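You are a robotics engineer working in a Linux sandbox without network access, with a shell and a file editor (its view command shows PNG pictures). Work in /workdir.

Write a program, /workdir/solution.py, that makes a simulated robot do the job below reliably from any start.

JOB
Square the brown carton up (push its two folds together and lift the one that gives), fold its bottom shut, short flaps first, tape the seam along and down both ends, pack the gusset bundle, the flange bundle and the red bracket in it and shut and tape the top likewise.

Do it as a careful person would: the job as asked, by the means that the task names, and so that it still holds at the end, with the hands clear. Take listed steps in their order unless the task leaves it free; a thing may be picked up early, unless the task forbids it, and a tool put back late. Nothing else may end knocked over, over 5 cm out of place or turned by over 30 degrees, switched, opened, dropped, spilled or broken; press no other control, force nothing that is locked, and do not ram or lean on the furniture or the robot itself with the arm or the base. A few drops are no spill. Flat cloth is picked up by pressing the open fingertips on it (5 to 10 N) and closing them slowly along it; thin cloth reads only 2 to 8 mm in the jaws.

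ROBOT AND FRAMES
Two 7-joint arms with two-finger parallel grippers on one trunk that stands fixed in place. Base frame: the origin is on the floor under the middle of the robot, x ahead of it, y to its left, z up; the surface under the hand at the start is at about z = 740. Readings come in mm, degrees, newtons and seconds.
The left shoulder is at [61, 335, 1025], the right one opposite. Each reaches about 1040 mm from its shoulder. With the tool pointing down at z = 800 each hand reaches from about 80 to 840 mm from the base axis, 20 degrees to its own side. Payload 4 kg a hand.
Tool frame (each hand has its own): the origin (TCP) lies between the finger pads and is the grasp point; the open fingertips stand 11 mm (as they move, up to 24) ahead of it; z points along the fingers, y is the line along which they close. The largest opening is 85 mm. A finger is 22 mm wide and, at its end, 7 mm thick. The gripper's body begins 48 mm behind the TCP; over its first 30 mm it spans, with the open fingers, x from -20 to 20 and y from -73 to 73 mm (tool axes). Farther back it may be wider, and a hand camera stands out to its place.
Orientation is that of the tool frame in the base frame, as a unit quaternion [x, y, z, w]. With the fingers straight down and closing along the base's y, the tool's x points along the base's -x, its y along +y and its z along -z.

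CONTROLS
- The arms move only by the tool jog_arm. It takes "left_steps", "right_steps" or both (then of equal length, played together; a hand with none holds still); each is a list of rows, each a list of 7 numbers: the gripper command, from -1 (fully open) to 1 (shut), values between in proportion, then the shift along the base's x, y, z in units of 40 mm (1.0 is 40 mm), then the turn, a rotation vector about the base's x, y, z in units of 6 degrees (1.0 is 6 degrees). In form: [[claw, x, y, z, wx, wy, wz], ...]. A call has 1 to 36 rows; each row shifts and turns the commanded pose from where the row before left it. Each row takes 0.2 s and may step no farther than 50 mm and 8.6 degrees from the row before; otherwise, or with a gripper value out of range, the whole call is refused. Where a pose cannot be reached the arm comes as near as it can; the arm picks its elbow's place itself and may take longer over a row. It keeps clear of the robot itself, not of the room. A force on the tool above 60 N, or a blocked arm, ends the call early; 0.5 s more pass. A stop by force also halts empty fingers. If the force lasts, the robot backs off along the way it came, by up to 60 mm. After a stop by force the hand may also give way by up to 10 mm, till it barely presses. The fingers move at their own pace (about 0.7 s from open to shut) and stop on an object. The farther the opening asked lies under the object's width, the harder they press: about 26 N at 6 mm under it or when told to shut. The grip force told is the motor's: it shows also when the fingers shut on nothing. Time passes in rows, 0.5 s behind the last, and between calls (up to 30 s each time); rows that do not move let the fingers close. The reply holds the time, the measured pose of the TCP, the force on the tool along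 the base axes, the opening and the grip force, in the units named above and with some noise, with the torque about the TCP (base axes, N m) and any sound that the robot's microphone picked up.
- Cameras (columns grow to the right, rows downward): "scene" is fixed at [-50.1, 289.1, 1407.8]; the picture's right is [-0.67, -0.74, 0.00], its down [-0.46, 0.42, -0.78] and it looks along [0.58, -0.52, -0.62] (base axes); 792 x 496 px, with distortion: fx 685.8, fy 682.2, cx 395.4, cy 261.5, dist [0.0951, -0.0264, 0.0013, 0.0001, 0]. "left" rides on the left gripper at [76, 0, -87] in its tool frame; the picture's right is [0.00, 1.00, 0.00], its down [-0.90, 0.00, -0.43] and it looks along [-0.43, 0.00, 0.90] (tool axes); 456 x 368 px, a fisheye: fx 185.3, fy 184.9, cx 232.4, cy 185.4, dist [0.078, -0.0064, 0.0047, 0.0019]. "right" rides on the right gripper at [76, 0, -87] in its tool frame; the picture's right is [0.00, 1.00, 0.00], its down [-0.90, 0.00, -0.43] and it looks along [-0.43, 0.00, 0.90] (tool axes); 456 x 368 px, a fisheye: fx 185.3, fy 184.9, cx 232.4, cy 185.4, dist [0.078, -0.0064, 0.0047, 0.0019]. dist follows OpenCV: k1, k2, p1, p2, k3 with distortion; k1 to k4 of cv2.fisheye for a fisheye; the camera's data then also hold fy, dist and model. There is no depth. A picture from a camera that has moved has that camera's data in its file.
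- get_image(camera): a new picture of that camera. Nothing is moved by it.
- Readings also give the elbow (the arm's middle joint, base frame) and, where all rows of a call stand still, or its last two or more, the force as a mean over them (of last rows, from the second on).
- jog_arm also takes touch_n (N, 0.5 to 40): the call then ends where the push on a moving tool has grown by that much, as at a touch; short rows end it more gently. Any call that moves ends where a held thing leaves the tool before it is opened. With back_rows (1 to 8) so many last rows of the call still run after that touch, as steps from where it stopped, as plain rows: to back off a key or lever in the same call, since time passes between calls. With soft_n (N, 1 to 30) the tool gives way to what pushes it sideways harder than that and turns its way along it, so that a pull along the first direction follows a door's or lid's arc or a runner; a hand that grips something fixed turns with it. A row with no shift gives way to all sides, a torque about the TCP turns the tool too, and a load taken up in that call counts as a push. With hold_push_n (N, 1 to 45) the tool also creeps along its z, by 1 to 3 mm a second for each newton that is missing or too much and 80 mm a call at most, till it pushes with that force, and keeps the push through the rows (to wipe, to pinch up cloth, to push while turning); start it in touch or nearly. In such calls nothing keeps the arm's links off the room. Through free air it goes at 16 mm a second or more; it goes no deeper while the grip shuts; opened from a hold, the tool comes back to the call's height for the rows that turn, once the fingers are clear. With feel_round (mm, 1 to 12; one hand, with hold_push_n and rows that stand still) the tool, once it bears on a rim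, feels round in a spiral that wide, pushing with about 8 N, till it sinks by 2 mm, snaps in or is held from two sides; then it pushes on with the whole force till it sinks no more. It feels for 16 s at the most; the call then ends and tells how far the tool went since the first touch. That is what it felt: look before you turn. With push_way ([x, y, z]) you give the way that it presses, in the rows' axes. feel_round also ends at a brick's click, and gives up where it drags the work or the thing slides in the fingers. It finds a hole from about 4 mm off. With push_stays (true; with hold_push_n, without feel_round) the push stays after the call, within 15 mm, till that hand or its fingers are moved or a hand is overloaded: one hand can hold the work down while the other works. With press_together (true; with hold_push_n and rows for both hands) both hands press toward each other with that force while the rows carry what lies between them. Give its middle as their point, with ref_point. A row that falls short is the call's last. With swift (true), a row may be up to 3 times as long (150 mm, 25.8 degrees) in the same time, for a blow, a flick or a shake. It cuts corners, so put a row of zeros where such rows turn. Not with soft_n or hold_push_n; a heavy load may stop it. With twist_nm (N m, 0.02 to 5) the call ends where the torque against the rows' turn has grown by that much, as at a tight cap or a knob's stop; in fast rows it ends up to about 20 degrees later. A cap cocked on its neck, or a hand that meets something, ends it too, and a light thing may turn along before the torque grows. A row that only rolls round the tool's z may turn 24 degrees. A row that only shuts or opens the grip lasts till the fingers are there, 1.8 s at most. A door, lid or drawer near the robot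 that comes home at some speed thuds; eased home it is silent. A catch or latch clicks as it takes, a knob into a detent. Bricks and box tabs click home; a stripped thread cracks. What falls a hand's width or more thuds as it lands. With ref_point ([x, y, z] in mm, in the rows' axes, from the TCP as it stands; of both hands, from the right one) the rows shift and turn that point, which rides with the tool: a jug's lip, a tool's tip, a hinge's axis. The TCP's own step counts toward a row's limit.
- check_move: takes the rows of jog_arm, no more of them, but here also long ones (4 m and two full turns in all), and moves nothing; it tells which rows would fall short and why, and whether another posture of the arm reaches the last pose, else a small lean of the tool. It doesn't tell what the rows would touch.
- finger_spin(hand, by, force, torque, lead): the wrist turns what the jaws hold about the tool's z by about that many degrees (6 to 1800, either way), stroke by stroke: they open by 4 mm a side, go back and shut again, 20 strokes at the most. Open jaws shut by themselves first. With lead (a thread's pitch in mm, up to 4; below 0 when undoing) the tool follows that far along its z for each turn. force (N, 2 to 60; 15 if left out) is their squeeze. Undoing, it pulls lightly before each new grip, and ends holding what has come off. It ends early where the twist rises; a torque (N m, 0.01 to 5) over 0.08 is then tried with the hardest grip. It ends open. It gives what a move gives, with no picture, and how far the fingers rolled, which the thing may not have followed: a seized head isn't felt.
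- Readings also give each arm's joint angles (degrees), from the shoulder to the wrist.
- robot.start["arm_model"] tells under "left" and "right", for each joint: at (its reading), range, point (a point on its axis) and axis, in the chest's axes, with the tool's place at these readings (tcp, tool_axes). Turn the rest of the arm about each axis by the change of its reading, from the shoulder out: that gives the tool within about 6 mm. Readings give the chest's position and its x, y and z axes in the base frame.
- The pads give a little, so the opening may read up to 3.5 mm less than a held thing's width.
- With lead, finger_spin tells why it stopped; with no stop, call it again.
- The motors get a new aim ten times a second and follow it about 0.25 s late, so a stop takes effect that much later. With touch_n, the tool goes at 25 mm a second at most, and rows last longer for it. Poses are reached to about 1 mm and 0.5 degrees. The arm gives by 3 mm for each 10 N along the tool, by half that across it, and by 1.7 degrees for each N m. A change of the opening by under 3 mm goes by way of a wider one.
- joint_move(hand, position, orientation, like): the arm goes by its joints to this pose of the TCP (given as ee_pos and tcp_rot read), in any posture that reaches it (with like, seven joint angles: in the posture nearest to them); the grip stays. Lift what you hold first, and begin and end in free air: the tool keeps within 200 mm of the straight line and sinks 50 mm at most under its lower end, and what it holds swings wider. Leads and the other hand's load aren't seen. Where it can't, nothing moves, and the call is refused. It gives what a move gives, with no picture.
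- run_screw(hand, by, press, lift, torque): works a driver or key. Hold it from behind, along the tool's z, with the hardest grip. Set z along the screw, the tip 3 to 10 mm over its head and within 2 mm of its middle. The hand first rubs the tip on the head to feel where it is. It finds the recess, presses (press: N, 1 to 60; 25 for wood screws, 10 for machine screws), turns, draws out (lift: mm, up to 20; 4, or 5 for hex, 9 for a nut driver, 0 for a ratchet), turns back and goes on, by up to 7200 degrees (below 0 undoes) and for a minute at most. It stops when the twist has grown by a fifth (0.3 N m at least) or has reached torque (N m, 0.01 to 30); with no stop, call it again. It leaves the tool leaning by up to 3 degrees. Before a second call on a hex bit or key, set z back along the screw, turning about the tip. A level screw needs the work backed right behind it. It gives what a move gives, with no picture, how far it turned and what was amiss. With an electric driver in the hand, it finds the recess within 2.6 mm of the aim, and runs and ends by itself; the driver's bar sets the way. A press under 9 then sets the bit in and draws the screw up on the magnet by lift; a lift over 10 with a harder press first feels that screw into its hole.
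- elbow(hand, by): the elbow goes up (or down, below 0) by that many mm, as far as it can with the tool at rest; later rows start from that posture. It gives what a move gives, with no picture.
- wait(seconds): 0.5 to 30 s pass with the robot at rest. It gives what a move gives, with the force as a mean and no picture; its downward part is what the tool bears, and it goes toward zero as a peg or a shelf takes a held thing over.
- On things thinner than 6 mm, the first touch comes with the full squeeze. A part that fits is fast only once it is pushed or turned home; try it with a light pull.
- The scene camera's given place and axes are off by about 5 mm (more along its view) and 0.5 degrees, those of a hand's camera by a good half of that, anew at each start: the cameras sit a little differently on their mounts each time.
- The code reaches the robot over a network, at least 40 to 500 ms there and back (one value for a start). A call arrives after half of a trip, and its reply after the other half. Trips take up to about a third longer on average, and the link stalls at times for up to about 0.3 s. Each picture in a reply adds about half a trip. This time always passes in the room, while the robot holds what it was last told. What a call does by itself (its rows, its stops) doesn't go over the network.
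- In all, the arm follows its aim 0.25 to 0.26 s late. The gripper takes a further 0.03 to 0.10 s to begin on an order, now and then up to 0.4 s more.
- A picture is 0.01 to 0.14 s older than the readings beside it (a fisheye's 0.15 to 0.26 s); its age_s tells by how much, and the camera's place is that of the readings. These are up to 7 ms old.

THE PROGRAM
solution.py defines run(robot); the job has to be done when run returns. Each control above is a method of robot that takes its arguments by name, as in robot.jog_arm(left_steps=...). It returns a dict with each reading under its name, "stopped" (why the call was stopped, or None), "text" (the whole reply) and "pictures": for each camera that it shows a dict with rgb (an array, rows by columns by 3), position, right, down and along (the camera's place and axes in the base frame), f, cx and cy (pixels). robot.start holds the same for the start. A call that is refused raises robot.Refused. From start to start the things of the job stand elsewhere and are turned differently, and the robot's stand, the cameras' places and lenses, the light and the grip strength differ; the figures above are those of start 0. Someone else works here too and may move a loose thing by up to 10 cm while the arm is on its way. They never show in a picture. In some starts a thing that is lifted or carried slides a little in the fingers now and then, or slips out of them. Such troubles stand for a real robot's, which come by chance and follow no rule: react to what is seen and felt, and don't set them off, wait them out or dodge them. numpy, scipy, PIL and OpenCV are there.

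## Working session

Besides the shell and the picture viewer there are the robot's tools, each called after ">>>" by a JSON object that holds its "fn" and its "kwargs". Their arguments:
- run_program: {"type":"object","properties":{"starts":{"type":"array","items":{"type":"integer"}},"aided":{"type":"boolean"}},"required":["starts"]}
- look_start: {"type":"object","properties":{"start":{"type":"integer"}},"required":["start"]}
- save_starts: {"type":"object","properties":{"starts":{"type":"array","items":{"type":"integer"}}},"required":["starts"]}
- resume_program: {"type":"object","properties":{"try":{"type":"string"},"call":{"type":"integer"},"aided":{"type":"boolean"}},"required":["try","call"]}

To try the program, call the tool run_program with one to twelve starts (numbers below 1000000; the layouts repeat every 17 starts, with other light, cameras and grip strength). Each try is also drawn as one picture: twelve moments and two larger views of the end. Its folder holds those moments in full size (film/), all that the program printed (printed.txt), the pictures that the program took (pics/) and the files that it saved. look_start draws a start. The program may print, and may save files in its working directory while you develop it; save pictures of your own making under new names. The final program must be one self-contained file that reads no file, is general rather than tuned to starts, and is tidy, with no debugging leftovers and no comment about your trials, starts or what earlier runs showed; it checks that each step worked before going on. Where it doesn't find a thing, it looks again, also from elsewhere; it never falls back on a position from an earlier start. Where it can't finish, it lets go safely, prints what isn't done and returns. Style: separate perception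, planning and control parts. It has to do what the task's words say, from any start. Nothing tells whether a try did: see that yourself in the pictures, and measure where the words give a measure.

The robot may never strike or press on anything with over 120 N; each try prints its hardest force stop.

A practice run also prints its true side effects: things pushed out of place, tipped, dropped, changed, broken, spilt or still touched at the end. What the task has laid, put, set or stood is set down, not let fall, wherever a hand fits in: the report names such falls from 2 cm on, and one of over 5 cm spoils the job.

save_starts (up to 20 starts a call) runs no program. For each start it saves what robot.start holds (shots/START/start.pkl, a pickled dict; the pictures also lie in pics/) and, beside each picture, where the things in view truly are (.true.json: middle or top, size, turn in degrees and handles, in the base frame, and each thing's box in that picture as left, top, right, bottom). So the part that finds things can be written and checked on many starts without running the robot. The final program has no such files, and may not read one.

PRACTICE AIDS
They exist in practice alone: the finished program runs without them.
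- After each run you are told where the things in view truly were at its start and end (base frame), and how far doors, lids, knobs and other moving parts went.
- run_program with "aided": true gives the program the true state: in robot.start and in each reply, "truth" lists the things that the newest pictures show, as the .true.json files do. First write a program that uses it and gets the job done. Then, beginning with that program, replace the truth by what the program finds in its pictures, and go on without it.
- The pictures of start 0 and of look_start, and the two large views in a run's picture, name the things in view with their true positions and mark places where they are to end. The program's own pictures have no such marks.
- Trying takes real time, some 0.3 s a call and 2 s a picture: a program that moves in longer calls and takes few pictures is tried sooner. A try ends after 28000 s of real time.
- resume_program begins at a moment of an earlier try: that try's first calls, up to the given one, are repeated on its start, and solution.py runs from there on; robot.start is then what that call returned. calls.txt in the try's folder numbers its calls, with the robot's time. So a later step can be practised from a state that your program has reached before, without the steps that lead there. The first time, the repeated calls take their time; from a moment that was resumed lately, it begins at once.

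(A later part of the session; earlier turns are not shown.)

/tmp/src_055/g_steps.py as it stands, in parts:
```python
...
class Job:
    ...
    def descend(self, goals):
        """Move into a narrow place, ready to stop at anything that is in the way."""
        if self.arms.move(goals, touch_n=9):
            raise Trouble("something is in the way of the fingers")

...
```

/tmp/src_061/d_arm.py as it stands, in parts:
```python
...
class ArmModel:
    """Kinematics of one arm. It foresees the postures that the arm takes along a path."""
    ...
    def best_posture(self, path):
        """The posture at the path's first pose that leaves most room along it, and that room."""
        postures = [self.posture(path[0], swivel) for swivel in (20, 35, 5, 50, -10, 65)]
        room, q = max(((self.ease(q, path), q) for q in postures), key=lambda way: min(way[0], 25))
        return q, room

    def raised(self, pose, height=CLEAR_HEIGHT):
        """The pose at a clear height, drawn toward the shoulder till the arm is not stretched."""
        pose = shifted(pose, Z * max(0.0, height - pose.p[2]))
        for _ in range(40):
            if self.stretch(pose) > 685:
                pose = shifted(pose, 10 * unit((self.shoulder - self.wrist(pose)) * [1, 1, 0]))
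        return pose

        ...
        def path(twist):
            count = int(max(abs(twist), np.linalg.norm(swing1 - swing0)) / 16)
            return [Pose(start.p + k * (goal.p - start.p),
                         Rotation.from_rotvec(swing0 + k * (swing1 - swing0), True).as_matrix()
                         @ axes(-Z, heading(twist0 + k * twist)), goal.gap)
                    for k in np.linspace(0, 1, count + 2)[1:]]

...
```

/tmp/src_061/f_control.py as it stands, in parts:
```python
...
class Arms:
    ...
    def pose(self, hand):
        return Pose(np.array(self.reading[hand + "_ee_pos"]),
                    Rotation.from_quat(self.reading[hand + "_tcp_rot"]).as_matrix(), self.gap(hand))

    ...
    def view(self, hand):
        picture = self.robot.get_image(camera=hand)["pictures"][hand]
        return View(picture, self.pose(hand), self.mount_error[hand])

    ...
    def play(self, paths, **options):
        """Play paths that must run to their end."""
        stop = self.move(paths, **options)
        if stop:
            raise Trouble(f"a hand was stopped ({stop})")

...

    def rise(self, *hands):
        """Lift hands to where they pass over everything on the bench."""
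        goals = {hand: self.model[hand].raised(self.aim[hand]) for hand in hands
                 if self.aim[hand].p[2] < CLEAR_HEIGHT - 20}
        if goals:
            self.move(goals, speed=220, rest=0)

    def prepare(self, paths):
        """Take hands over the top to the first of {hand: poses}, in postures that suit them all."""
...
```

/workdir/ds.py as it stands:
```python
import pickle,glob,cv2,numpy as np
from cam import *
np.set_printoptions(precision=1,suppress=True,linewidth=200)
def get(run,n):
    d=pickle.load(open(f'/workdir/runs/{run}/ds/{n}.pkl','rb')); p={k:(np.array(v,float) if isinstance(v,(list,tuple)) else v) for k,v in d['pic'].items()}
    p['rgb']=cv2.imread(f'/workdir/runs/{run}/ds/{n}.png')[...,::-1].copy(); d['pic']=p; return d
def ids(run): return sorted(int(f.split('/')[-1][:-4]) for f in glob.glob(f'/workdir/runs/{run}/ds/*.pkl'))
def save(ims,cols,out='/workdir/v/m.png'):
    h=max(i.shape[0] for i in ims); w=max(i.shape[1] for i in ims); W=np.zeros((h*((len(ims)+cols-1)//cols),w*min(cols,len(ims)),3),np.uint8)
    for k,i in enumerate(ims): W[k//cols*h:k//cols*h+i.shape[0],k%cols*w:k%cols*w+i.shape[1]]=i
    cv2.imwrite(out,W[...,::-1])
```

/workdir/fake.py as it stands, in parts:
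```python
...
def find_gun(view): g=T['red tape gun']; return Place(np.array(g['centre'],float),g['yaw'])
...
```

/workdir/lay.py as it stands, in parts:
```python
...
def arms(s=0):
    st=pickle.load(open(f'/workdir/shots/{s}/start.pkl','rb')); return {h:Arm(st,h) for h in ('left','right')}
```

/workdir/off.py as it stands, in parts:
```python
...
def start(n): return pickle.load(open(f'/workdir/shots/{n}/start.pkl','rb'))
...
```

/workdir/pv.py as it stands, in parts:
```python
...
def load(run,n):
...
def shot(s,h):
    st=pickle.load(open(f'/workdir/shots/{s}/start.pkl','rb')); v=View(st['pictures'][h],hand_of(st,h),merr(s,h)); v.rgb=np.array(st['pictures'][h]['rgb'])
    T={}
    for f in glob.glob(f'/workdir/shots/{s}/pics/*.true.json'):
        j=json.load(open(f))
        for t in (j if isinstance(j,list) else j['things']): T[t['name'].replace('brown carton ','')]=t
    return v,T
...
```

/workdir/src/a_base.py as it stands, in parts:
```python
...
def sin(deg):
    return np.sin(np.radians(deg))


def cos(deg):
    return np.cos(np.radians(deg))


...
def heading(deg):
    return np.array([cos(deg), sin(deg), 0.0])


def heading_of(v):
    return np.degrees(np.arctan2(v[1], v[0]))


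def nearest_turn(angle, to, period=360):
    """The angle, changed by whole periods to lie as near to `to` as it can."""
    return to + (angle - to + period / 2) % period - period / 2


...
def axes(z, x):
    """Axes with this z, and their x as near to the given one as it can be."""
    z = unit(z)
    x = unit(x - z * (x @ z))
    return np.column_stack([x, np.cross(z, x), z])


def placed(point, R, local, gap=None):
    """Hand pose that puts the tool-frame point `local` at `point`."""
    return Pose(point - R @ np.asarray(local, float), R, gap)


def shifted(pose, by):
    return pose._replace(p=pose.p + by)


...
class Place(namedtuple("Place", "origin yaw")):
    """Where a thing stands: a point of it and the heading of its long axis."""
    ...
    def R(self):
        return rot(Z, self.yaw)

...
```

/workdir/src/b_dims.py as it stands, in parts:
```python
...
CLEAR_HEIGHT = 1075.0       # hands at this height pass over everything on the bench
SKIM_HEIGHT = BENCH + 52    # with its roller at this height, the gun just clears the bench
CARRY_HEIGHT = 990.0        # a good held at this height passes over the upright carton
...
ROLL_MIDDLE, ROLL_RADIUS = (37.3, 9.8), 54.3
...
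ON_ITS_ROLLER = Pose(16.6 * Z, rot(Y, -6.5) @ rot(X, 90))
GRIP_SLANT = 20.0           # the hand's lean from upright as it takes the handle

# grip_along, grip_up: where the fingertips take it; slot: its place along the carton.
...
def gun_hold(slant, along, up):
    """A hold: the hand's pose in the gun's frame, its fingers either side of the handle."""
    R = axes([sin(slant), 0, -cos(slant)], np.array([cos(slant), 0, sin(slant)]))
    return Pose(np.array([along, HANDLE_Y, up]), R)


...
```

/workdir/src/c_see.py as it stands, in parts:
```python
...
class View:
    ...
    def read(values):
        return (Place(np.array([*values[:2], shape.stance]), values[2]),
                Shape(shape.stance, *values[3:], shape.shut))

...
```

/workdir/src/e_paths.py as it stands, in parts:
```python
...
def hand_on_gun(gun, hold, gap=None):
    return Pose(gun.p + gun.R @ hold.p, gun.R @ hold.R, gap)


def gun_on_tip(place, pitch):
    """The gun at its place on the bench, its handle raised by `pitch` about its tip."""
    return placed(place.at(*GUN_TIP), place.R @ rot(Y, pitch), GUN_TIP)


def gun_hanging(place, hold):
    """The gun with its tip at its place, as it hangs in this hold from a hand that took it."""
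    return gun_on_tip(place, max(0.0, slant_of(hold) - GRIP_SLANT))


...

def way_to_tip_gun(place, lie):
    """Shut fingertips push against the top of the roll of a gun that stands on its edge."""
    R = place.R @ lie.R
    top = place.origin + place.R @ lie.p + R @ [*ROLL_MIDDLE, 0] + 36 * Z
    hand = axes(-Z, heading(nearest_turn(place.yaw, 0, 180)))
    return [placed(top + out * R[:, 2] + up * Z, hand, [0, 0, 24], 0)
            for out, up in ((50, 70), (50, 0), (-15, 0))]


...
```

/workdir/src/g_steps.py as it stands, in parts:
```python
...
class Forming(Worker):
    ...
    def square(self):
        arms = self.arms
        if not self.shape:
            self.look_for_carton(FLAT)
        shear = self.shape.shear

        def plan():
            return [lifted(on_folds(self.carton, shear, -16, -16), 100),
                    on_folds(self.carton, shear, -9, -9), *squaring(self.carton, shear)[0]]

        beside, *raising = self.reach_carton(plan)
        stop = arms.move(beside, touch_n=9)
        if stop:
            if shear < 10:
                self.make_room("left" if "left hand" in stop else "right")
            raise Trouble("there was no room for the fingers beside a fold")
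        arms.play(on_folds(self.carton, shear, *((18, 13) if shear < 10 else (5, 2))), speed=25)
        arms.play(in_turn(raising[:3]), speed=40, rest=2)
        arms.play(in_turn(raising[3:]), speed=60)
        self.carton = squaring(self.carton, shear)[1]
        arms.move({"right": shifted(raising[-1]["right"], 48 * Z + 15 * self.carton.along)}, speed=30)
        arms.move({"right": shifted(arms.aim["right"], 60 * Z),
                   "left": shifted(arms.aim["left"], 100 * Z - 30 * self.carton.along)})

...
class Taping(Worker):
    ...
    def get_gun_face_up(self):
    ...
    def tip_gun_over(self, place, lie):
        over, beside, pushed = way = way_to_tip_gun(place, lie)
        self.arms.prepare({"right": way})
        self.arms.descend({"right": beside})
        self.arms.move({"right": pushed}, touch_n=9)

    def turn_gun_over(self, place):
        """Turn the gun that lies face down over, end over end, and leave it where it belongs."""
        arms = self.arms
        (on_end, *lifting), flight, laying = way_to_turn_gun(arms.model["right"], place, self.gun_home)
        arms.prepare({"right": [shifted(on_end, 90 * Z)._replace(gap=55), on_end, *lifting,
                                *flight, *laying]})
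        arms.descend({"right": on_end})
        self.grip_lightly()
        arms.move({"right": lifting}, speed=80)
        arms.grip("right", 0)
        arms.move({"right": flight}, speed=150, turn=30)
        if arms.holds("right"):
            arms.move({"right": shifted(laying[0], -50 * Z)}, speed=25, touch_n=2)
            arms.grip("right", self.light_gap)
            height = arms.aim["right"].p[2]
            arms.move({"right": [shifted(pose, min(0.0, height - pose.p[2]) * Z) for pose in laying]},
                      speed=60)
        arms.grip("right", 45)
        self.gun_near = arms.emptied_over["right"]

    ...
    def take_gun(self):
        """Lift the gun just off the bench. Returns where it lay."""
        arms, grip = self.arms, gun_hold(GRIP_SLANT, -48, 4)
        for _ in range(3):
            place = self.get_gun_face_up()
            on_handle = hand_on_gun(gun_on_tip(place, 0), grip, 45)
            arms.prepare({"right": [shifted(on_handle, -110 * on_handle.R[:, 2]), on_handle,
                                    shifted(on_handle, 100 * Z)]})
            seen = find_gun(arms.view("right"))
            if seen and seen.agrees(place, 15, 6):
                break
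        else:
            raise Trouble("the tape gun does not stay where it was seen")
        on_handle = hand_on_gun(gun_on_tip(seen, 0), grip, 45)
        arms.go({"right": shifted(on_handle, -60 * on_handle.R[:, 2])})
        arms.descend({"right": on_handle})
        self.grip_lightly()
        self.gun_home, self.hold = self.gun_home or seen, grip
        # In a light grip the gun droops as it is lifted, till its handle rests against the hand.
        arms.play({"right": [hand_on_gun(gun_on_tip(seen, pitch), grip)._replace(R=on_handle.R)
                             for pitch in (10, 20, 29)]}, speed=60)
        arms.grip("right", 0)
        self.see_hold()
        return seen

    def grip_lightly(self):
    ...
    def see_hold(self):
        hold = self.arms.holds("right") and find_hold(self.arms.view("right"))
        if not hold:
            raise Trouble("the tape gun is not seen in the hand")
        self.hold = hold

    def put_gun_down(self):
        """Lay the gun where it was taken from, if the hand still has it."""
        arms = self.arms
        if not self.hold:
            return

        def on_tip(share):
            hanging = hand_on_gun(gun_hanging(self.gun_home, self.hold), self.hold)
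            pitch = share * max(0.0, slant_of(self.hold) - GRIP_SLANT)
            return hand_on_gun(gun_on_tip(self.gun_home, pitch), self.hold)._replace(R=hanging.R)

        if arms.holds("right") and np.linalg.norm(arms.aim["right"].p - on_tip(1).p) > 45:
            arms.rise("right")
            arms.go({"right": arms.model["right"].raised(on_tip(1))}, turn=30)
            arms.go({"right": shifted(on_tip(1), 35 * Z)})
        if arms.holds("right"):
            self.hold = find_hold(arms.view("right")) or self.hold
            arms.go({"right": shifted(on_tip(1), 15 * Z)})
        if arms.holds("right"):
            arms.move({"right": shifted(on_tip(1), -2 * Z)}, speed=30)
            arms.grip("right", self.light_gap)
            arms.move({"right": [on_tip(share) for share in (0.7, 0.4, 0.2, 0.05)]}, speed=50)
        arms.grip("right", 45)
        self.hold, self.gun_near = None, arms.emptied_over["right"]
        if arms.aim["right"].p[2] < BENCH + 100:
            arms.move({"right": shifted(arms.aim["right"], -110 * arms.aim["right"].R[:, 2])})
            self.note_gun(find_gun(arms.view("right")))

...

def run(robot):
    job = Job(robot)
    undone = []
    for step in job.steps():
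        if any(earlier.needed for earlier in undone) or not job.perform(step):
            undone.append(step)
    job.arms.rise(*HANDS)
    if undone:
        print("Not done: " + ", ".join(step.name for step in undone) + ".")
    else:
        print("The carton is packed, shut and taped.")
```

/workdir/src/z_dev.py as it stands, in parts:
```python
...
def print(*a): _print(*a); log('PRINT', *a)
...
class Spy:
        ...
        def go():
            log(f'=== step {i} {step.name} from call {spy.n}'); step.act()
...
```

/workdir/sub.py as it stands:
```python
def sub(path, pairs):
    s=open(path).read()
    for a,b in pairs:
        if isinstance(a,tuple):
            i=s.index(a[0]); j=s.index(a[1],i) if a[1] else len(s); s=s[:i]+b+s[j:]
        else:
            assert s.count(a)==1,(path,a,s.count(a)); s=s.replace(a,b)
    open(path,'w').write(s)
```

```bash
cd /workdir; tail -32 runs/062_start85/log.txt | cut -c1-230; echo; tail -22 runs/062_start88/log.txt | cut -c1-230; cat pv.py; cat fakeall.sh
```

```text
[303] search<look_for_gun 717s | l [398 146 1074] F[-0.2 0.4 1. ] g55/0 q[24 10 -6 90 1 80 -29] | r [561 -124 1075] F[0. 0.2 0.3] g85/0 q[-1 42 -57 55 34 97 -20] 
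   @304 gun [[0.98, 0.68]] [ 602 -107  769] -125.8  ERR [-2  4  0] 0.2 tilt 0
[305] take_gun<return_gun joint_move 732s | r [501 -111 1075] F[-0.3 -0.1 0.4] g85/0 q[20 44 -34 44 -153 -116 13] 
[306] take_gun<return_gun 734s | r [501 -111 1075] F[0.3 0.1 -0.1] g45/0 q[20 44 -34 44 -153 -116 13] 
[307] take_gun<return_gun 736s | r [604 -49 926] F[0.1 0. -0.4] g45/0 q[31 71 4 9 -175 -118 27] !! right hand out of reach, approached as far as the arm can: row 5 (row 5: joint 5, 6 at its end (1 is at the shoulder); short by 22
[308] take_gun<return_gun 737s | r [607 -47 920] F[0. -0.3 0.1] g45/0 q[31 72 4 7 -174 -119 26] !! right hand out of reach, approached as far as the arm can: row 1 (row 1: joint 5, 6 at its end (1 is at the shoulder); short by 24
[309] take_gun<return_gun 738s | r [609 -46 914] F[0.8 0.6 -0.1] g45/0 q[31 73 3 6 -174 -119 26] !! right hand out of reach, approached as far as the arm can: row 1 (row 1: joint 5, 6 at its end (1 is at the shoulder); short by 23
[310] take_gun<return_gun 739s | r [611 -45 911] F[0.9 -0.7 0. ] g45/0 q[31 72 3 8 -174 -117 26] !! right hand out of reach, approached as far as the arm can: row 1 (row 1: joint 5, 6 at its end (1 is at the shoulder); short by 22
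PRINT Trying to put back: the right hand cannot get to where it is needed.
[311] 740s | r [498 -108 1075] F[1.3 0.3 -0.3] g45/0 q[25 41 -17 47 -163 -112 18] 
[312] search<look_for_gun joint_move 757s | r [560 -124 1075] F[1. 0.2 -0.2] g45/0 q[8 36 -31 56 17 92 -10] 
[313] search<look_for_gun 759s | l [398 146 1074] F[-0.6 -0.1 0.3] g55/0 q[24 10 -6 90 1 80 -29] | r [560 -124 1075] F[0.9 -0.1 -0.6] g85/0 q[8 36 -30 56 17 92 -10] 
   @314 gun [[0.98, 0.69]] [ 601 -107  769] -125.7  ERR [-2  4  0] 0.3 tilt 0
PRINT Not yet done: put back.
[315] search<look_for_gun 761s | l [398 146 1074] F[0.5 -0.1 1.1] g55/0 q[24 10 -6 90 1 80 -29] | r [560 -124 1075] F[1. 0.2 -0.3] g85/0 q[8 36 -30 56 17 92 -10] 
   @316 gun [[0.98, 0.66]] [ 601 -107  769] -125.7  ERR [-2  4  0] 0.3 tilt 0
[317] search<look_for_gun 764s | l [398 146 1074] F[-0.6 -0.3 0.5] g55/0 q[24 10 -6 90 1 80 -29] | r [560 -124 1075] F[-1. -0.2 -0.8] g85/0 q[8 36 -30 56 17 92 -10] 
   @318 gun [[0.98, 0.71]] [ 602 -107  769] -125.7  ERR [-2  4  0] 0.3 tilt 0
[319] take_gun<return_gun joint_move 778s | r [502 -111 1075] F[0.1 0.7 -0.1] g85/0 q[20 44 -32 44 -154 -115 14] 
[320] take_gun<return_gun 779s | r [502 -111 1075] F[0.7 -0.9 0.6] g45/0 q[20 44 -32 44 -154 -115 14] 
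[321] take_gun<return_gun 781s | r [603 -48 924] F[-0.4 -0.4 -0.1] g45/0 q[30 71 -18 10 -155 -118 24] !! right hand out of reach, approached as far as the arm can: row 5 (row 5: joint 6 at its end (1 is at the shoulder); short by 
[322] take_gun<return_gun 782s | r [605 -47 920] F[0.8 -0.8 0.7] g45/0 q[30 73 -18 8 -154 -119 24] !! right hand out of reach, approached as far as the arm can: row 1 (row 1: joint 6 at its end (1 is at the shoulder); short by 27.
[323] take_gun<return_gun 783s | r [606 -46 918] F[0.1 -0.2 -0.9] g45/0 q[30 73 -18 7 -154 -118 25] !! right hand out of reach, approached as far as the arm can: row 1 (row 1: joint 6 at its end (1 is at the shoulder); short by 27
[324] take_gun<return_gun 784s | r [608 -45 913] F[-1. -0.1 0.5] g45/0 q[32 72 4 9 -175 -116 26] !! right hand out of reach, approached as far as the arm can: row 1 (row 1: joint 5, 6 at its end (1 is at the shoulder); short by 23
PRINT Trying to put back: the right hand cannot get to where it is needed.
[325] 786s | r [505 -109 1074] F[0.9 0. -0.2] g45/0 q[25 42 -16 45 -163 -113 20] 
[326] search<look_for_gun joint_move 798s | r [560 -124 1075] F[-0.1 -0.3 0.4] g45/0 q[8 35 -30 56 17 92 -10] 
[327] search<look_for_gun 800s | l [398 146 1074] F[0.2 0.9 -0.7] g55/0 q[24 10 -6 90 1 80 -29] | r [560 -124 1075] F[0. -0.4 0.9] g85/0 q[8 36 -30 56 17 92 -10] 
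   @328 gun [[0.98, 0.71]] [ 602 -107  769] -125.6  ERR [-2  4  0] 0.4 tilt 0
PRINT Not yet done: put back.
   @@ stuck {'centre': [597.0, -106.0, 769.0], 'yaw': -126.0, 'tilt': 0, 'handles': [[638.0, -20.0, 769.0]]}
PRINT The carton is packed, shut and taped.

[360] search<look_for_gun joint_move 932s | r [480 -19 1075] F[0. -0.5 0. ] g45/0 q[22 33 -30 60 16 91 -10] 
[361] search<look_for_gun 934s | l [400 147 1076] F[0. 0.2 -0.1] g55/0 q[23 11 -6 89 1 80 -30] | r [480 -19 1075] F[0.3 -0.4 -0.6] g85/0 q[22 33 -30 60 16 91 -10] 
   @362 gun [[0.99, 0.66]] [515   8 769] -155.3  ERR [-1  1 -7] 0.7 tilt 9
PRINT Not yet done: put back.
[363] search<look_for_gun 937s | l [400 147 1076] F[0.3 0.7 0. ] g55/0 q[23 11 -6 89 1 80 -30] | r [479 -19 1075] F[0.2 -0.2 -0.7] g85/0 q[22 33 -30 60 16 91 -10] 
   @364 gun [[0.98, 0.68]] [516   8 769] -155.3  ERR [-1  2 -7] 0.7 tilt 9
[365] search<look_for_gun 940s | l [400 147 1076] F[0.8 0.2 1.3] g55/0 q[23 11 -6 89 1 80 -30] | r [479 -19 1075] F[0.3 0. 0. ] g85/0 q[22 33 -30 60 16 91 -10] 
   @366 gun [[0.99, 0.67]] [515   8 769] -155.3  ERR [-1  2 -7] 0.7 tilt 9
[367] take_gun<return_gun joint_move 952s | r [448 -38 1074] F[0. -0.3 0.1] g85/0 q[39 41 11 45 -10 115 173] 
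[368] take_gun<return_gun 953s | r [447 -38 1075] F[0.5 -0.2 0.2] g45/0 q[39 41 11 45 -10 114 173] 
[369] take_gun<return_gun 956s | r [538 26 941] F[0. 0.7 -1.2] g45/0 q[34 67 -4 16 0 117 168] !! right hand out of reach, approached as far as the arm can: row 5 (row 5: joint 6 at its end (1 is at the shoulder); short by 43.0 
[370] take_gun<return_gun 957s | r [542 30 933] F[-0.3 -0.4 -1.2] g45/0 q[34 69 -4 12 0 118 168] !! right hand out of reach, approached as far as the arm can: row 1 (row 1: joint 6 at its end (1 is at the shoulder); short by 33.0 
[371] take_gun<return_gun 958s | r [546 32 925] F[0.6 0.2 -1.9] g45/0 q[34 70 -4 11 0 118 168] !! right hand out of reach, approached as far as the arm can: row 1 (row 1: joint 6 at its end (1 is at the shoulder); short by 30.0 
[372] take_gun<return_gun 959s | r [549 34 922] F[-0.3 -0.8 0.1] g45/0 q[34 71 -4 9 0 118 168] !! right hand out of reach, approached as far as the arm can: row 1 (row 1: joint 6 at its end (1 is at the shoulder); short by 30.0 
PRINT Trying to put back: the right hand cannot get to where it is needed.
[373] 961s | r [450 -35 1074] F[-0.2 0. -0.6] g45/0 q[32 41 -8 45 0 113 166] 
[374] search<look_for_gun joint_move 970s | r [480 -19 1075] F[-0.9 -0.3 0.5] g45/0 q[22 33 -29 60 15 91 -10] 
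[375] search<look_for_gun 972s | l [400 147 1076] F[-0.2 -0.2 -0.6] g55/0 q[23 11 -6 89 1 80 -30] | r [479 -19 1075] F[1.2 0.3 -0.8] g85/0 q[22 32 -29 60 15 90 -10] 
   @376 gun [[0.99, 0.68]] [516   8 769] -155.3  ERR [-1  1 -7] 0.7 tilt 9
PRINT Not yet done: put back.
   @@ stuck {'centre': [514.0, 9.0, 776.0], 'yaw': -156.0, 'tilt': 9, 'handles': [[593.0, 62.0, 785.0]]}
PRINT The carton is packed, shut and taped.
"""dev helpers for perception"""
import sys,glob,time,pickle,json; sys.path.insert(0,'/workdir')
exec(''.join(open(f).read() for f in sorted(glob.glob('/workdir/src/[a-e]_*.py'))))
import ds
from ds import get,ids,save
RUNS=['055_start0','055_start1','055_start7','055_start8','055_start9','055_start14']
def hand_of(r,h): return Pose(np.array(r[h+'_ee_pos']),Rotation.from_quat(r[h+'_tcp_rot']).as_matrix(),r[h+'_opening'])
import re,functools
@functools.lru_cache(None)
def mount(run,h):
    s=int(run.split('start')[1]); st=pickle.load(open(f'/workdir/shots/{s}/start.pkl','rb')); p=st['pictures'][h]; H=hand_of(st,h)
    C=np.array([p[k] for k in ('right','down','along')]); return C@(H.p-p['position']), C@H.R
@functools.lru_cache(None)
def merr(s,h):
    try: C=pickle.load(open('/tmp/merr.pkl','rb'))
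    except Exception: C={}
    if (s,h) not in C:
        st=pickle.load(open(f'/workdir/shots/{s}/start.pkl','rb')); C[s,h]=mount_error(st['pictures'][h],hand_of(st,h)); pickle.dump(C,open('/tmp/merr.pkl','wb'))
    return C[s,h]
def ortho(v,place,xr,yr,z,res):
    xs=np.arange(xr[0],xr[1],res); ys=np.arange(yr[0],yr[1],res)
    P=place.origin+Z*z+xs[None,:,None]*place.along-ys[:,None,None]*place.across
    uv=v.pixels(P).astype(np.float32); return cv2.remap(v.rgb,uv[...,0],uv[...,1],cv2.INTER_CUBIC)
def load(run,n):
    d=get(run,n); h=d['camera']; p=d['pic']
    if d.get('hand'): hand=Pose(*d['hand'])
    else:
        gap=85
        for l in open(f'/workdir/runs/{run}/log.txt'):
            m=re.match(r'\[(\d+)\]',l)
            if m and int(m[1])>n: break
            m=re.search(r'\| '+h[0]+r' \[[^|]*? g(-?\d+)/',l)
            if m: gap=int(m[1])
        o,R=mount(run,h); C=np.array([p[k] for k in ('right','down','along')]); hand=Pose(p['position']+C.T@o,C.T@R,gap)
    v=View(p,hand,d['error'] if 'error' in d else merr(int(run.split('start')[1]),h)); v.rgb=p['rgb']; v.d=d; v.T=d['truth']; v.guess=Place(*d['carton']); return v
def shot(s,h):
    st=pickle.load(open(f'/workdir/shots/{s}/start.pkl','rb')); v=View(st['pictures'][h],hand_of(st,h),merr(s,h)); v.rgb=np.array(st['pictures'][h]['rgb'])
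    T={}
    for f in glob.glob(f'/workdir/shots/{s}/pics/*.true.json'):
        j=json.load(open(f))
        for t in (j if isinstance(j,list) else j['things']): T[t['name'].replace('brown carton ','')]=t
    return v,T
def true_carton(T, guess):
    P = lambda k, f='centre': np.array(T[k][f], float)
    shear = next((v for v in (T.get('left wall', {}).get('now'), T.get('right wall', {}).get('now'), 180 - T['back wall']['now'] if 'back wall' in T else None) if v is not None), None)
    if 'brown carton' not in T: return None
    b = T['brown carton']; yaw = nearest_turn(b['yaw'], guess.yaw, 180)
    if b['tilt'] < 45: return Place(np.array([*b['centre'][:2], BENCH]), yaw), Shape(LYING, 2.0 if shear is None else shear)
    z = b['centre'][2]; end = 'bottom' if z > 830 else 'top'
    sh=90.0 if shear is None else shear
    if end=='top': sh=180-sh
    o = P('brown carton') + (heading(yaw + 90) * 77 + heading(yaw)*75*cos(sh)) * (1 if end == 'bottom' else -1)
    if 'left wall' in T and 'right wall' in T: o = (P('left wall') + P('right wall')) / 2
    ang = lambda ks: (lambda v: float(np.mean(v)) if v else None)([T[f'{k} {end} flap']['now'] for k in ks if f'{k} {end} flap' in T])
    s, l = ang(('left', 'right')), ang(('front', 'back')); st=INVERTED if end=='bottom' else UPRIGHT
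    return Place(np.array([*o[:2],st]), yaw), Shape(st, sh, 90.0 if s is None else s, 0.0 if l is None else l, bool(l and l>80))
def overlay(v,sk,k=2,col=(0,255,255),im=None,text=None,allp=False):
    if im is None: im=cv2.resize(v.rgb,None,fx=k,fy=k,interpolation=cv2.INTER_CUBIC)
    seen=v.sees(sk)|allp
    for p in v.pixels(sk.points[seen]): cv2.circle(im,(int((p[0]+.5)*k),int((p[1]+.5)*k)),1 if k>1 else 0,col,-1)
    if text: cv2.putText(im,text,(2,14),0,.5,(255,255,0),1)
    return im
#!/bin/bash
cd /workdir; L=${@:-0 1 2 3 4 5 6 7 8 9 10 11 12 13 14 15 16}
for n in $L; do echo $n; done | xargs -P2 -I{} sh -c 'python3 fake.py {} > /tmp/fk{}.txt 2>&1'; for n in $L; do echo "#$n $(tail -3 /tmp/fk$n.txt | cut -c1-32 | tr '\n' ' ')"; head -n -3 /tmp/fk$n.txt | cut -c1-190 | grep -v "packed, shut" | tail -6; done
```

```bash
cd /workdir; cp -r src /tmp/src_062; cat > /tmp/ed.py <<'EOF'
import sys; sys.path.insert(0,'/workdir')
from sub import sub
sub('src/b_dims.py',[("GRIP_SLANT = 20.0           # the hand's lean from upright as it takes the handle\n",
 "# The hand's lean from upright as it takes the handle, and toward the gun once that has drooped.\nGRIP_SLANT, HELD_SLANT = 20.0, 49.0\n")])
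sub('src/e_paths.py',[("def gun_hanging(place, hold):", '''def taking_gun(place, slant):
    """The hand behind the gun's handle, on it, and lifting it as the gun droops onto the hand."""
    grip = gun_hold(slant, -48, 4)
    on_handle, *lifting = [hand_on_gun(gun_on_tip(place, share * (HELD_SLANT - slant)), grip)
                           for share in (0, 0.35, 0.7, 1)]
    return [shifted(on_handle, -110 * on_handle.R[:, 2])._replace(gap=45), on_handle,
            *[pose._replace(R=on_handle.R) for pose in lifting]]


def slant_to_take_gun(model, place):
    """The hand leans less where the gun lies too near to the shoulder or too far from it."""
    return max((GRIP_SLANT, 10, 0, -12),
               key=lambda slant: min(model.best_posture(taking_gun(place, slant))[1], 5))


def gun_hanging(place, hold):''')])
EOF
python3 /tmp/ed.py; cat > /tmp/chk.py <<'EOF'
exec(open('/workdir/pv.py').read())
S=pickle.load(open('/workdir/shots/0/start.pkl','rb')); m=ArmModel(S,'right')
cases=[]
for s in range(17):
    v,T=shot(s,'right'); g=T.get('red tape gun')
    if g: cases.append((s,*g['centre'][:2],g['yaw']))
cases+=[('i',389,-475,-22),('i',343,-481,1),('i',398,-508,-24),('i',597,-106,-126),('i',514,9,-156),('i',720,45,-137),('i',372,-522,16),('i',392,-500,-4),('i',320,-430,-30)]
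for n,x,y,yaw in cases:
    p=Place(np.array([x,y,769.]),yaw)
    print(n,x,y,yaw,[round(float(m.best_posture(taking_gun(p,s))[1])) for s in (20,10,0,-12)],slant_to_take_gun(m,p))
EOF
python3 /tmp/chk.py
```

```text
1 452.0 -542.0 -12.0 [20, 28, 30, 30] 20.0
2 526.0 -538.0 -27.0 [24, 29, 30, 21] 20.0
3 470.0 -516.0 -5.0 [22, 29, 30, 29] 20.0
4 476.0 -529.0 -8.0 [23, 29, 30, 28] 20.0
8 498.0 -612.0 10.0 [30, 30, 30, 23] 20.0
10 450.0 -487.0 13.0 [23, 29, 30, 30] 20.0
11 469.0 -629.0 17.0 [30, 30, 30, 28] 20.0
12 484.0 -625.0 1.0 [30, 30, 30, 23] 20.0
13 482.0 -628.0 21.0 [30, 30, 30, 27] 20.0
14 482.0 -471.0 -6.0 [18, 28, 30, 29] 20.0
15 480.0 -595.0 0.0 [29, 30, 30, 24] 20.0
16 482.0 -547.0 -14.0 [23, 29, 30, 25] 20.0
i 389 -475 -22 [-7, 8, 22, 30] 10
i 343 -481 1 [-5, 5, 17, 30] 10
i 398 -508 -24 [-1, 14, 28, 30] 10
i 597 -106 -126 [-15, 12, 14, 15] 10
i 514 9 -156 [-21, 11, 17, 22] 10
i 720 45 -137 [-113, -81, -50, -13] -12
i 372 -522 16 [19, 25, 30, 30] 20.0
i 392 -500 -4 [5, 17, 29, 30] 10
i 320 -430 -30 [-20, -10, 0, 17] -12
```

```bash
cd /workdir; cat > /tmp/ed.py <<'EOF'
import sys; sys.path.insert(0,'/workdir')
from sub import sub
sub('src/e_paths.py',[("taking_gun(place, slant))[1], 5))","taking_gun(place, slant))[1], 12))"),
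 ("""    return [shifted(on_handle, -110 * on_handle.R[:, 2])._replace(gap=45), on_handle,
            *[pose._replace(R=on_handle.R) for pose in lifting]]""",
  """    return [*[shifted(on_handle, -back * on_handle.R[:, 2])._replace(gap=45) for back in (110, 60, 0)],
            *[pose._replace(R=on_handle.R) for pose in lifting]]"""),
 (('def way_to_tip_gun(place, lie):','    return [placed(top + out'), '''def way_to_tip_gun(model, place, lie):
    """Shut fingertips push against the top of the roll of a gun that stands on its edge."""
    R = place.R @ lie.R
    top = place.origin + place.R @ lie.p + R @ [*ROLL_MIDDLE, 0] + 36 * Z
    away = (top - model.shoulder) * [1, 1, 0]
    way = heading(nearest_turn(place.yaw, heading_of(away), 180))
    lean = np.interp(away @ way, [560, 760], [0, 25])
    hand = axes(way * sin(lean) - Z * cos(lean), way)
''')])
sub('src/b_dims.py',[("SKIM_HEIGHT =", "GUN_FLIGHT_HEIGHT = 1135.0  # and so does the gun that hangs from a hand at this height\nSKIM_HEIGHT =")])
sub('src/g_steps.py',[("way_to_tip_gun(place, lie)","way_to_tip_gun(self.arms.model[\"right\"], place, lie)"),
 (('        arms, grip = self.arms, gun_hold(GRIP_SLANT, -48, 4)','            seen = find_gun(arms.view("right"))'),
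  '''        arms = self.arms
        for _ in range(3):
            place = self.get_gun_face_up()
            slant = slant_to_take_gun(arms.model["right"], place)
            arms.prepare({"right": taking_gun(place, slant)})
'''),
 (('        on_handle = hand_on_gun(gun_on_tip(seen, 0), grip, 45)','        arms.grip("right", 0)\n        self.see_hold()'),
  '''        _, near, on_handle, *lifting = taking_gun(seen, slant)
        arms.go({"right": near})
        arms.descend({"right": on_handle})
        self.grip_lightly()
        self.gun_home, self.hold = self.gun_home or seen, gun_hold(slant, *ON_HANDLE)
        arms.play({"right": lifting}, speed=60)
'''),
 ('''            arms.rise("right")
            arms.go({"right": arms.model["right"].raised(on_tip(1))}, turn=30)
''','''            for pose in (arms.aim["right"], on_tip(1)):
                arms.go({"right": arms.model["right"].raised(pose, GUN_FLIGHT_HEIGHT)}, turn=30)
''')])
sub('src/e_paths.py',[("gun_hold(slant, -48, 4)","gun_hold(slant, *ON_HANDLE)")])
sub('src/b_dims.py',[("# The hand's lean from upright as it","ON_HANDLE = (-48.0, 4.0)    # x and z of where the fingers take it\n# The hand's lean from upright as it")])
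EOF
python3 /tmp/ed.py; grep -n "put_gun_down" -A28 src/g_steps.py | sed -n '/def put_gun_down/,/def withdraw/p' | head -40; cat fake.py | head -120
```

```text
347:    def put_gun_down(self):
348-        """Lay the gun where it was taken from, if the hand still has it."""
349-        arms = self.arms
350-        if not self.hold:
351-            return
352-
353-        def on_tip(share):
354-            hanging = hand_on_gun(gun_hanging(self.gun_home, self.hold), self.hold)
355-            pitch = share * max(0.0, slant_of(self.hold) - GRIP_SLANT)
356-            return hand_on_gun(gun_on_tip(self.gun_home, pitch), self.hold)._replace(R=hanging.R)
357-
358-        if arms.holds("right") and np.linalg.norm(arms.aim["right"].p - on_tip(1).p) > 45:
359-            for pose in (arms.aim["right"], on_tip(1)):
360-                arms.go({"right": arms.model["right"].raised(pose, GUN_FLIGHT_HEIGHT)}, turn=30)
361-            arms.go({"right": shifted(on_tip(1), 35 * Z)})
362-        if arms.holds("right"):
363-            self.hold = find_hold(arms.view("right")) or self.hold
364-            arms.go({"right": shifted(on_tip(1), 15 * Z)})
365-        if arms.holds("right"):
366-            arms.move({"right": shifted(on_tip(1), -2 * Z)}, speed=30)
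367-            arms.grip("right", self.light_gap)
368-            arms.move({"right": [on_tip(share) for share in (0.7, 0.4, 0.2, 0.05)]}, speed=50)
369-        arms.grip("right", 45)
370-        self.hold, self.gun_near = None, arms.emptied_over["right"]
371-        if arms.aim["right"].p[2] < BENCH + 100:
372-            arms.move({"right": shifted(arms.aim["right"], -110 * arms.aim["right"].R[:, 2])})
373-            self.note_gun(find_gun(arms.view("right")))
374-
375-    def withdraw(self):
"""Kinematic smoke test of the job's code paths: python3 fake.py START"""
import sys,os,pickle,json,glob
os.makedirs('/tmp/fake'+sys.argv[1],exist_ok=True); os.chdir('/tmp/fake'+sys.argv[1]); open('log.txt','w')
exec(open('/workdir/solution.py').read())
N=int(sys.argv[1]); S=pickle.load(open(f'/workdir/shots/{N}/start.pkl','rb'))
T={}
for f in glob.glob(f'/workdir/shots/{N}/pics/*.true.json'):
    for t in (lambda d:d if isinstance(d,list) else d['things'])(json.load(open(f))): T[t['name']]=t
if 'brown carton' not in T: c=T['brown carton back wall']['centre']; yw={3:-100,5:-80,6:-105,8:-85,9:-112}[N]; T['brown carton']=dict(centre=np.array(c)-150*heading(yw),yaw=yw)
T.setdefault('red tape gun',dict(centre=[450+N*8,-480-N*15,769],yaw=-27+N*5))
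class Fake:
    class Refused(Exception): pass
    def __init__(s):
        s.start=S; s.M={h:ArmModel(S,h) for h in HANDS}; s.q={h:np.array(S[h+'_joint angles']) for h in HANDS}; s.t=0; s.g={h:85 for h in HANDS}
        s.p={h:Pose(np.array(S[h+'_ee_pos']),Rotation.from_quat(S[h+'_tcp_rot']).as_matrix()) for h in HANDS}
    def reply(s,text=''):
        r=dict(t=s.t,stopped=None,text=text,heard='rip')
        for h in HANDS: r.update({h+'_ee_pos':s.p[h].p,h+'_tcp_rot':Rotation.from_matrix(s.p[h].R).as_quat(),h+'_force':[0,0,20.],h+'_opening':max(s.g[h],22),h+'_gripper_force':20*(s.g[h]<22),h+'_joint angles':s.q[h]})
        return r
    def jog_arm(s,touch_n=None,push_way=None,hold_push_n=None,**kw):
        msg=set()
        for k,rows in kw.items():
            h=k[:-6]; m=s.M[h]; assert 1<=len(rows)<=36
            for r in rows:
                assert abs(r[0])<=1 and np.linalg.norm(r[1:4])*40<=50 and np.linalg.norm(r[4:])*6<=8.6,r
                s.p[h]=Pose(s.p[h].p+np.array(r[1:4])*40,Rotation.from_rotvec(np.array(r[4:])*6,True).as_matrix()@s.p[h].R); s.q[h],_=m.follow(s.q[h],s.p[h])
                s.g[h]=(1-r[0])*42.5; room=np.minimum(s.q[h]-m.low,m.high-s.q[h])
                if room.min()<2: msg.add(f'{h} J{room.argmin()+1} limit')
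                if m.stretch(s.p[h])>728: msg.add(f'{h} stretched')
        s.t+=.2*len(rows)+.5; return s.reply(' '.join(msg))
    def joint_move(s,hand,position,orientation,like):
        s.p[hand]=Pose(np.array(position),Rotation.from_quat(orientation).as_matrix()); s.q[hand]=np.array(like); s.t+=10; return s.reply('jm')
    def wait(s,seconds): s.t+=seconds; return s.reply()
    def get_image(s,camera): return dict(s.reply(),pictures={camera:dict(S['pictures'][camera])})
FIRST=[1]
def find_carton(views,guess,shapes,*a):
    if FIRST: FIRST.pop(); b=T['brown carton']; return Place(np.array([*b['centre'][:2],740.]),b['yaw']),FLAT
    return at_height(guess,shapes[0].stance),shapes[0]
def find_gun(view): g=T['red tape gun']; return Place(np.array(g['centre'],float),g['yaw'])
def find_hold(view): return gun_hold(44,-55,1)
def find_good(good,*a): g=T[good.name]; return Place(np.array([*g['centre'][:2],745.]),g['yaw'])
AR=[0]
def area_packed(*a): AR[0]+=3000; return AR[0]
def tape_contrasts(*a): return np.ones(17)
def mount_error(*a): return np.zeros(3)
class View:
    def __init__(s,p,h,e): s.hand=h
Job.clamp=lambda s,a,b:(s.arms.descend(a),s.arms.play(b,speed=30))
Roller.press=lambda s,*rolls:[s.glide(r) for r in rolls]
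t0=time.time(); drive(Fake()); _print('cpu',round(time.time()-t0))
os.system("grep -E '!!|PRINT' log.txt | grep -v jm$ | sed -E 's/ F\\[[^]]*\\] g[0-9/]*//g' | cut -c1-200; tail -2 log.txt | cut -c1-60; grep -c joint_move log.txt")
```

```bash
cd /workdir; cat > /tmp/ed.py <<'EOF'
import sys; sys.path.insert(0,'/workdir')
from sub import sub
sub('src/g_steps.py',[('''            for pose in (arms.aim["right"], on_tip(1)):
                arms.go({"right": arms.model["right"].raised(pose, GUN_FLIGHT_HEIGHT)}, turn=30)
''','''            arms.rise("right", height=GUN_FLIGHT_HEIGHT)
            arms.go({"right": arms.model["right"].raised(on_tip(1), GUN_FLIGHT_HEIGHT)}, turn=30)
''')])
sub('src/f_control.py',[("def rise(self, *hands):","def rise(self, *hands, height=CLEAR_HEIGHT):"),
("raised(self.aim[hand]) for hand in hands\n                 if self.aim[hand].p[2] < CLEAR_HEIGHT - 20}","raised(self.aim[hand], height) for hand in hands\n                 if self.aim[hand].p[2] < height - 20}")])
s=open('t.py').read()
a=s.index('GUN = {'); b=s.index('def run(robot)')
s=s[:a]+'''GUN = {102: [('back', .55), ('to', .75), ('to', .38), ('to', .9), ('back', .7)], 103: [('to', .38), ('to', 1), ('back', .62), ('to', .8), ('to', .62)],
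       104: [('back', .62), ('to', .65), ('to', .85), ('back', .5), ('to', .95)], 105: [('to', .7), ('back', .58), ('to', .88), ('to', .42), ('to', .78)],
       106: [('to', .8), ('to', .34), ('to', .68), ('back', .66), ('to', 1)], 107: [('to', .9), ('back', .52), ('to', .72), ('to', .6), ('to', .83)],
       108: [('to', .62), ('to', .77), ('back', .6), ('to', .97), ('to', .4)], 109: [('to', .85), ('to', .66), ('to', .36), ('to', .74), ('back', 0)]}
'''+s[b:]
open('t.py','w').write(s)
EOF
python3 /tmp/ed.py; ./build.sh t.py; time ./fakeall.sh 0 2 5 14; awk 'length>100' src/[a-y]_*.py | wc -l
```

```text
#0 19 The carton is packed, shut and t cpu 16 
[137] put_gun_down<tape 385s | r [360 -454 878] q[-56 12 -41 140 48 15 -55] !! right J4 limit
[348] put_gun_down<tape 890s | r [360 -454 878] q[-56 12 -41 140 48 15 -55] !! right J4 limit
[363] 922s | l [509 -107 1075] F[0. 0. 20.] g85/0 q[25 44 -4
#2 17 The carton is packed, shut and t cpu 16 
[362] 911s | l [509 -107 1075] F[0. 0. 20.] g85/0 q[27 43 -3
#5 18 The carton is packed, shut and t cpu 16 
[362] 922s | l [509 -107 1075] F[0. 0. 20.] g85/0 q[25 45 -4
#14 19 The carton is packed, shut and t cpu 17 
[351] search<look_for_carton 889s | l [341 -114 1075] q[-18 44 -90 106 28 30 22] | r [389 -479 1075] q[3 -8 31 111 176 -57 -157] !! right J5 limit
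[364] 920s | l [509 -107 1075] F[0. 0. 20.] g85/0 q[26 44 -4
13
real	0m34.730s
user	1m2.606s
sys	0m0.756s
```

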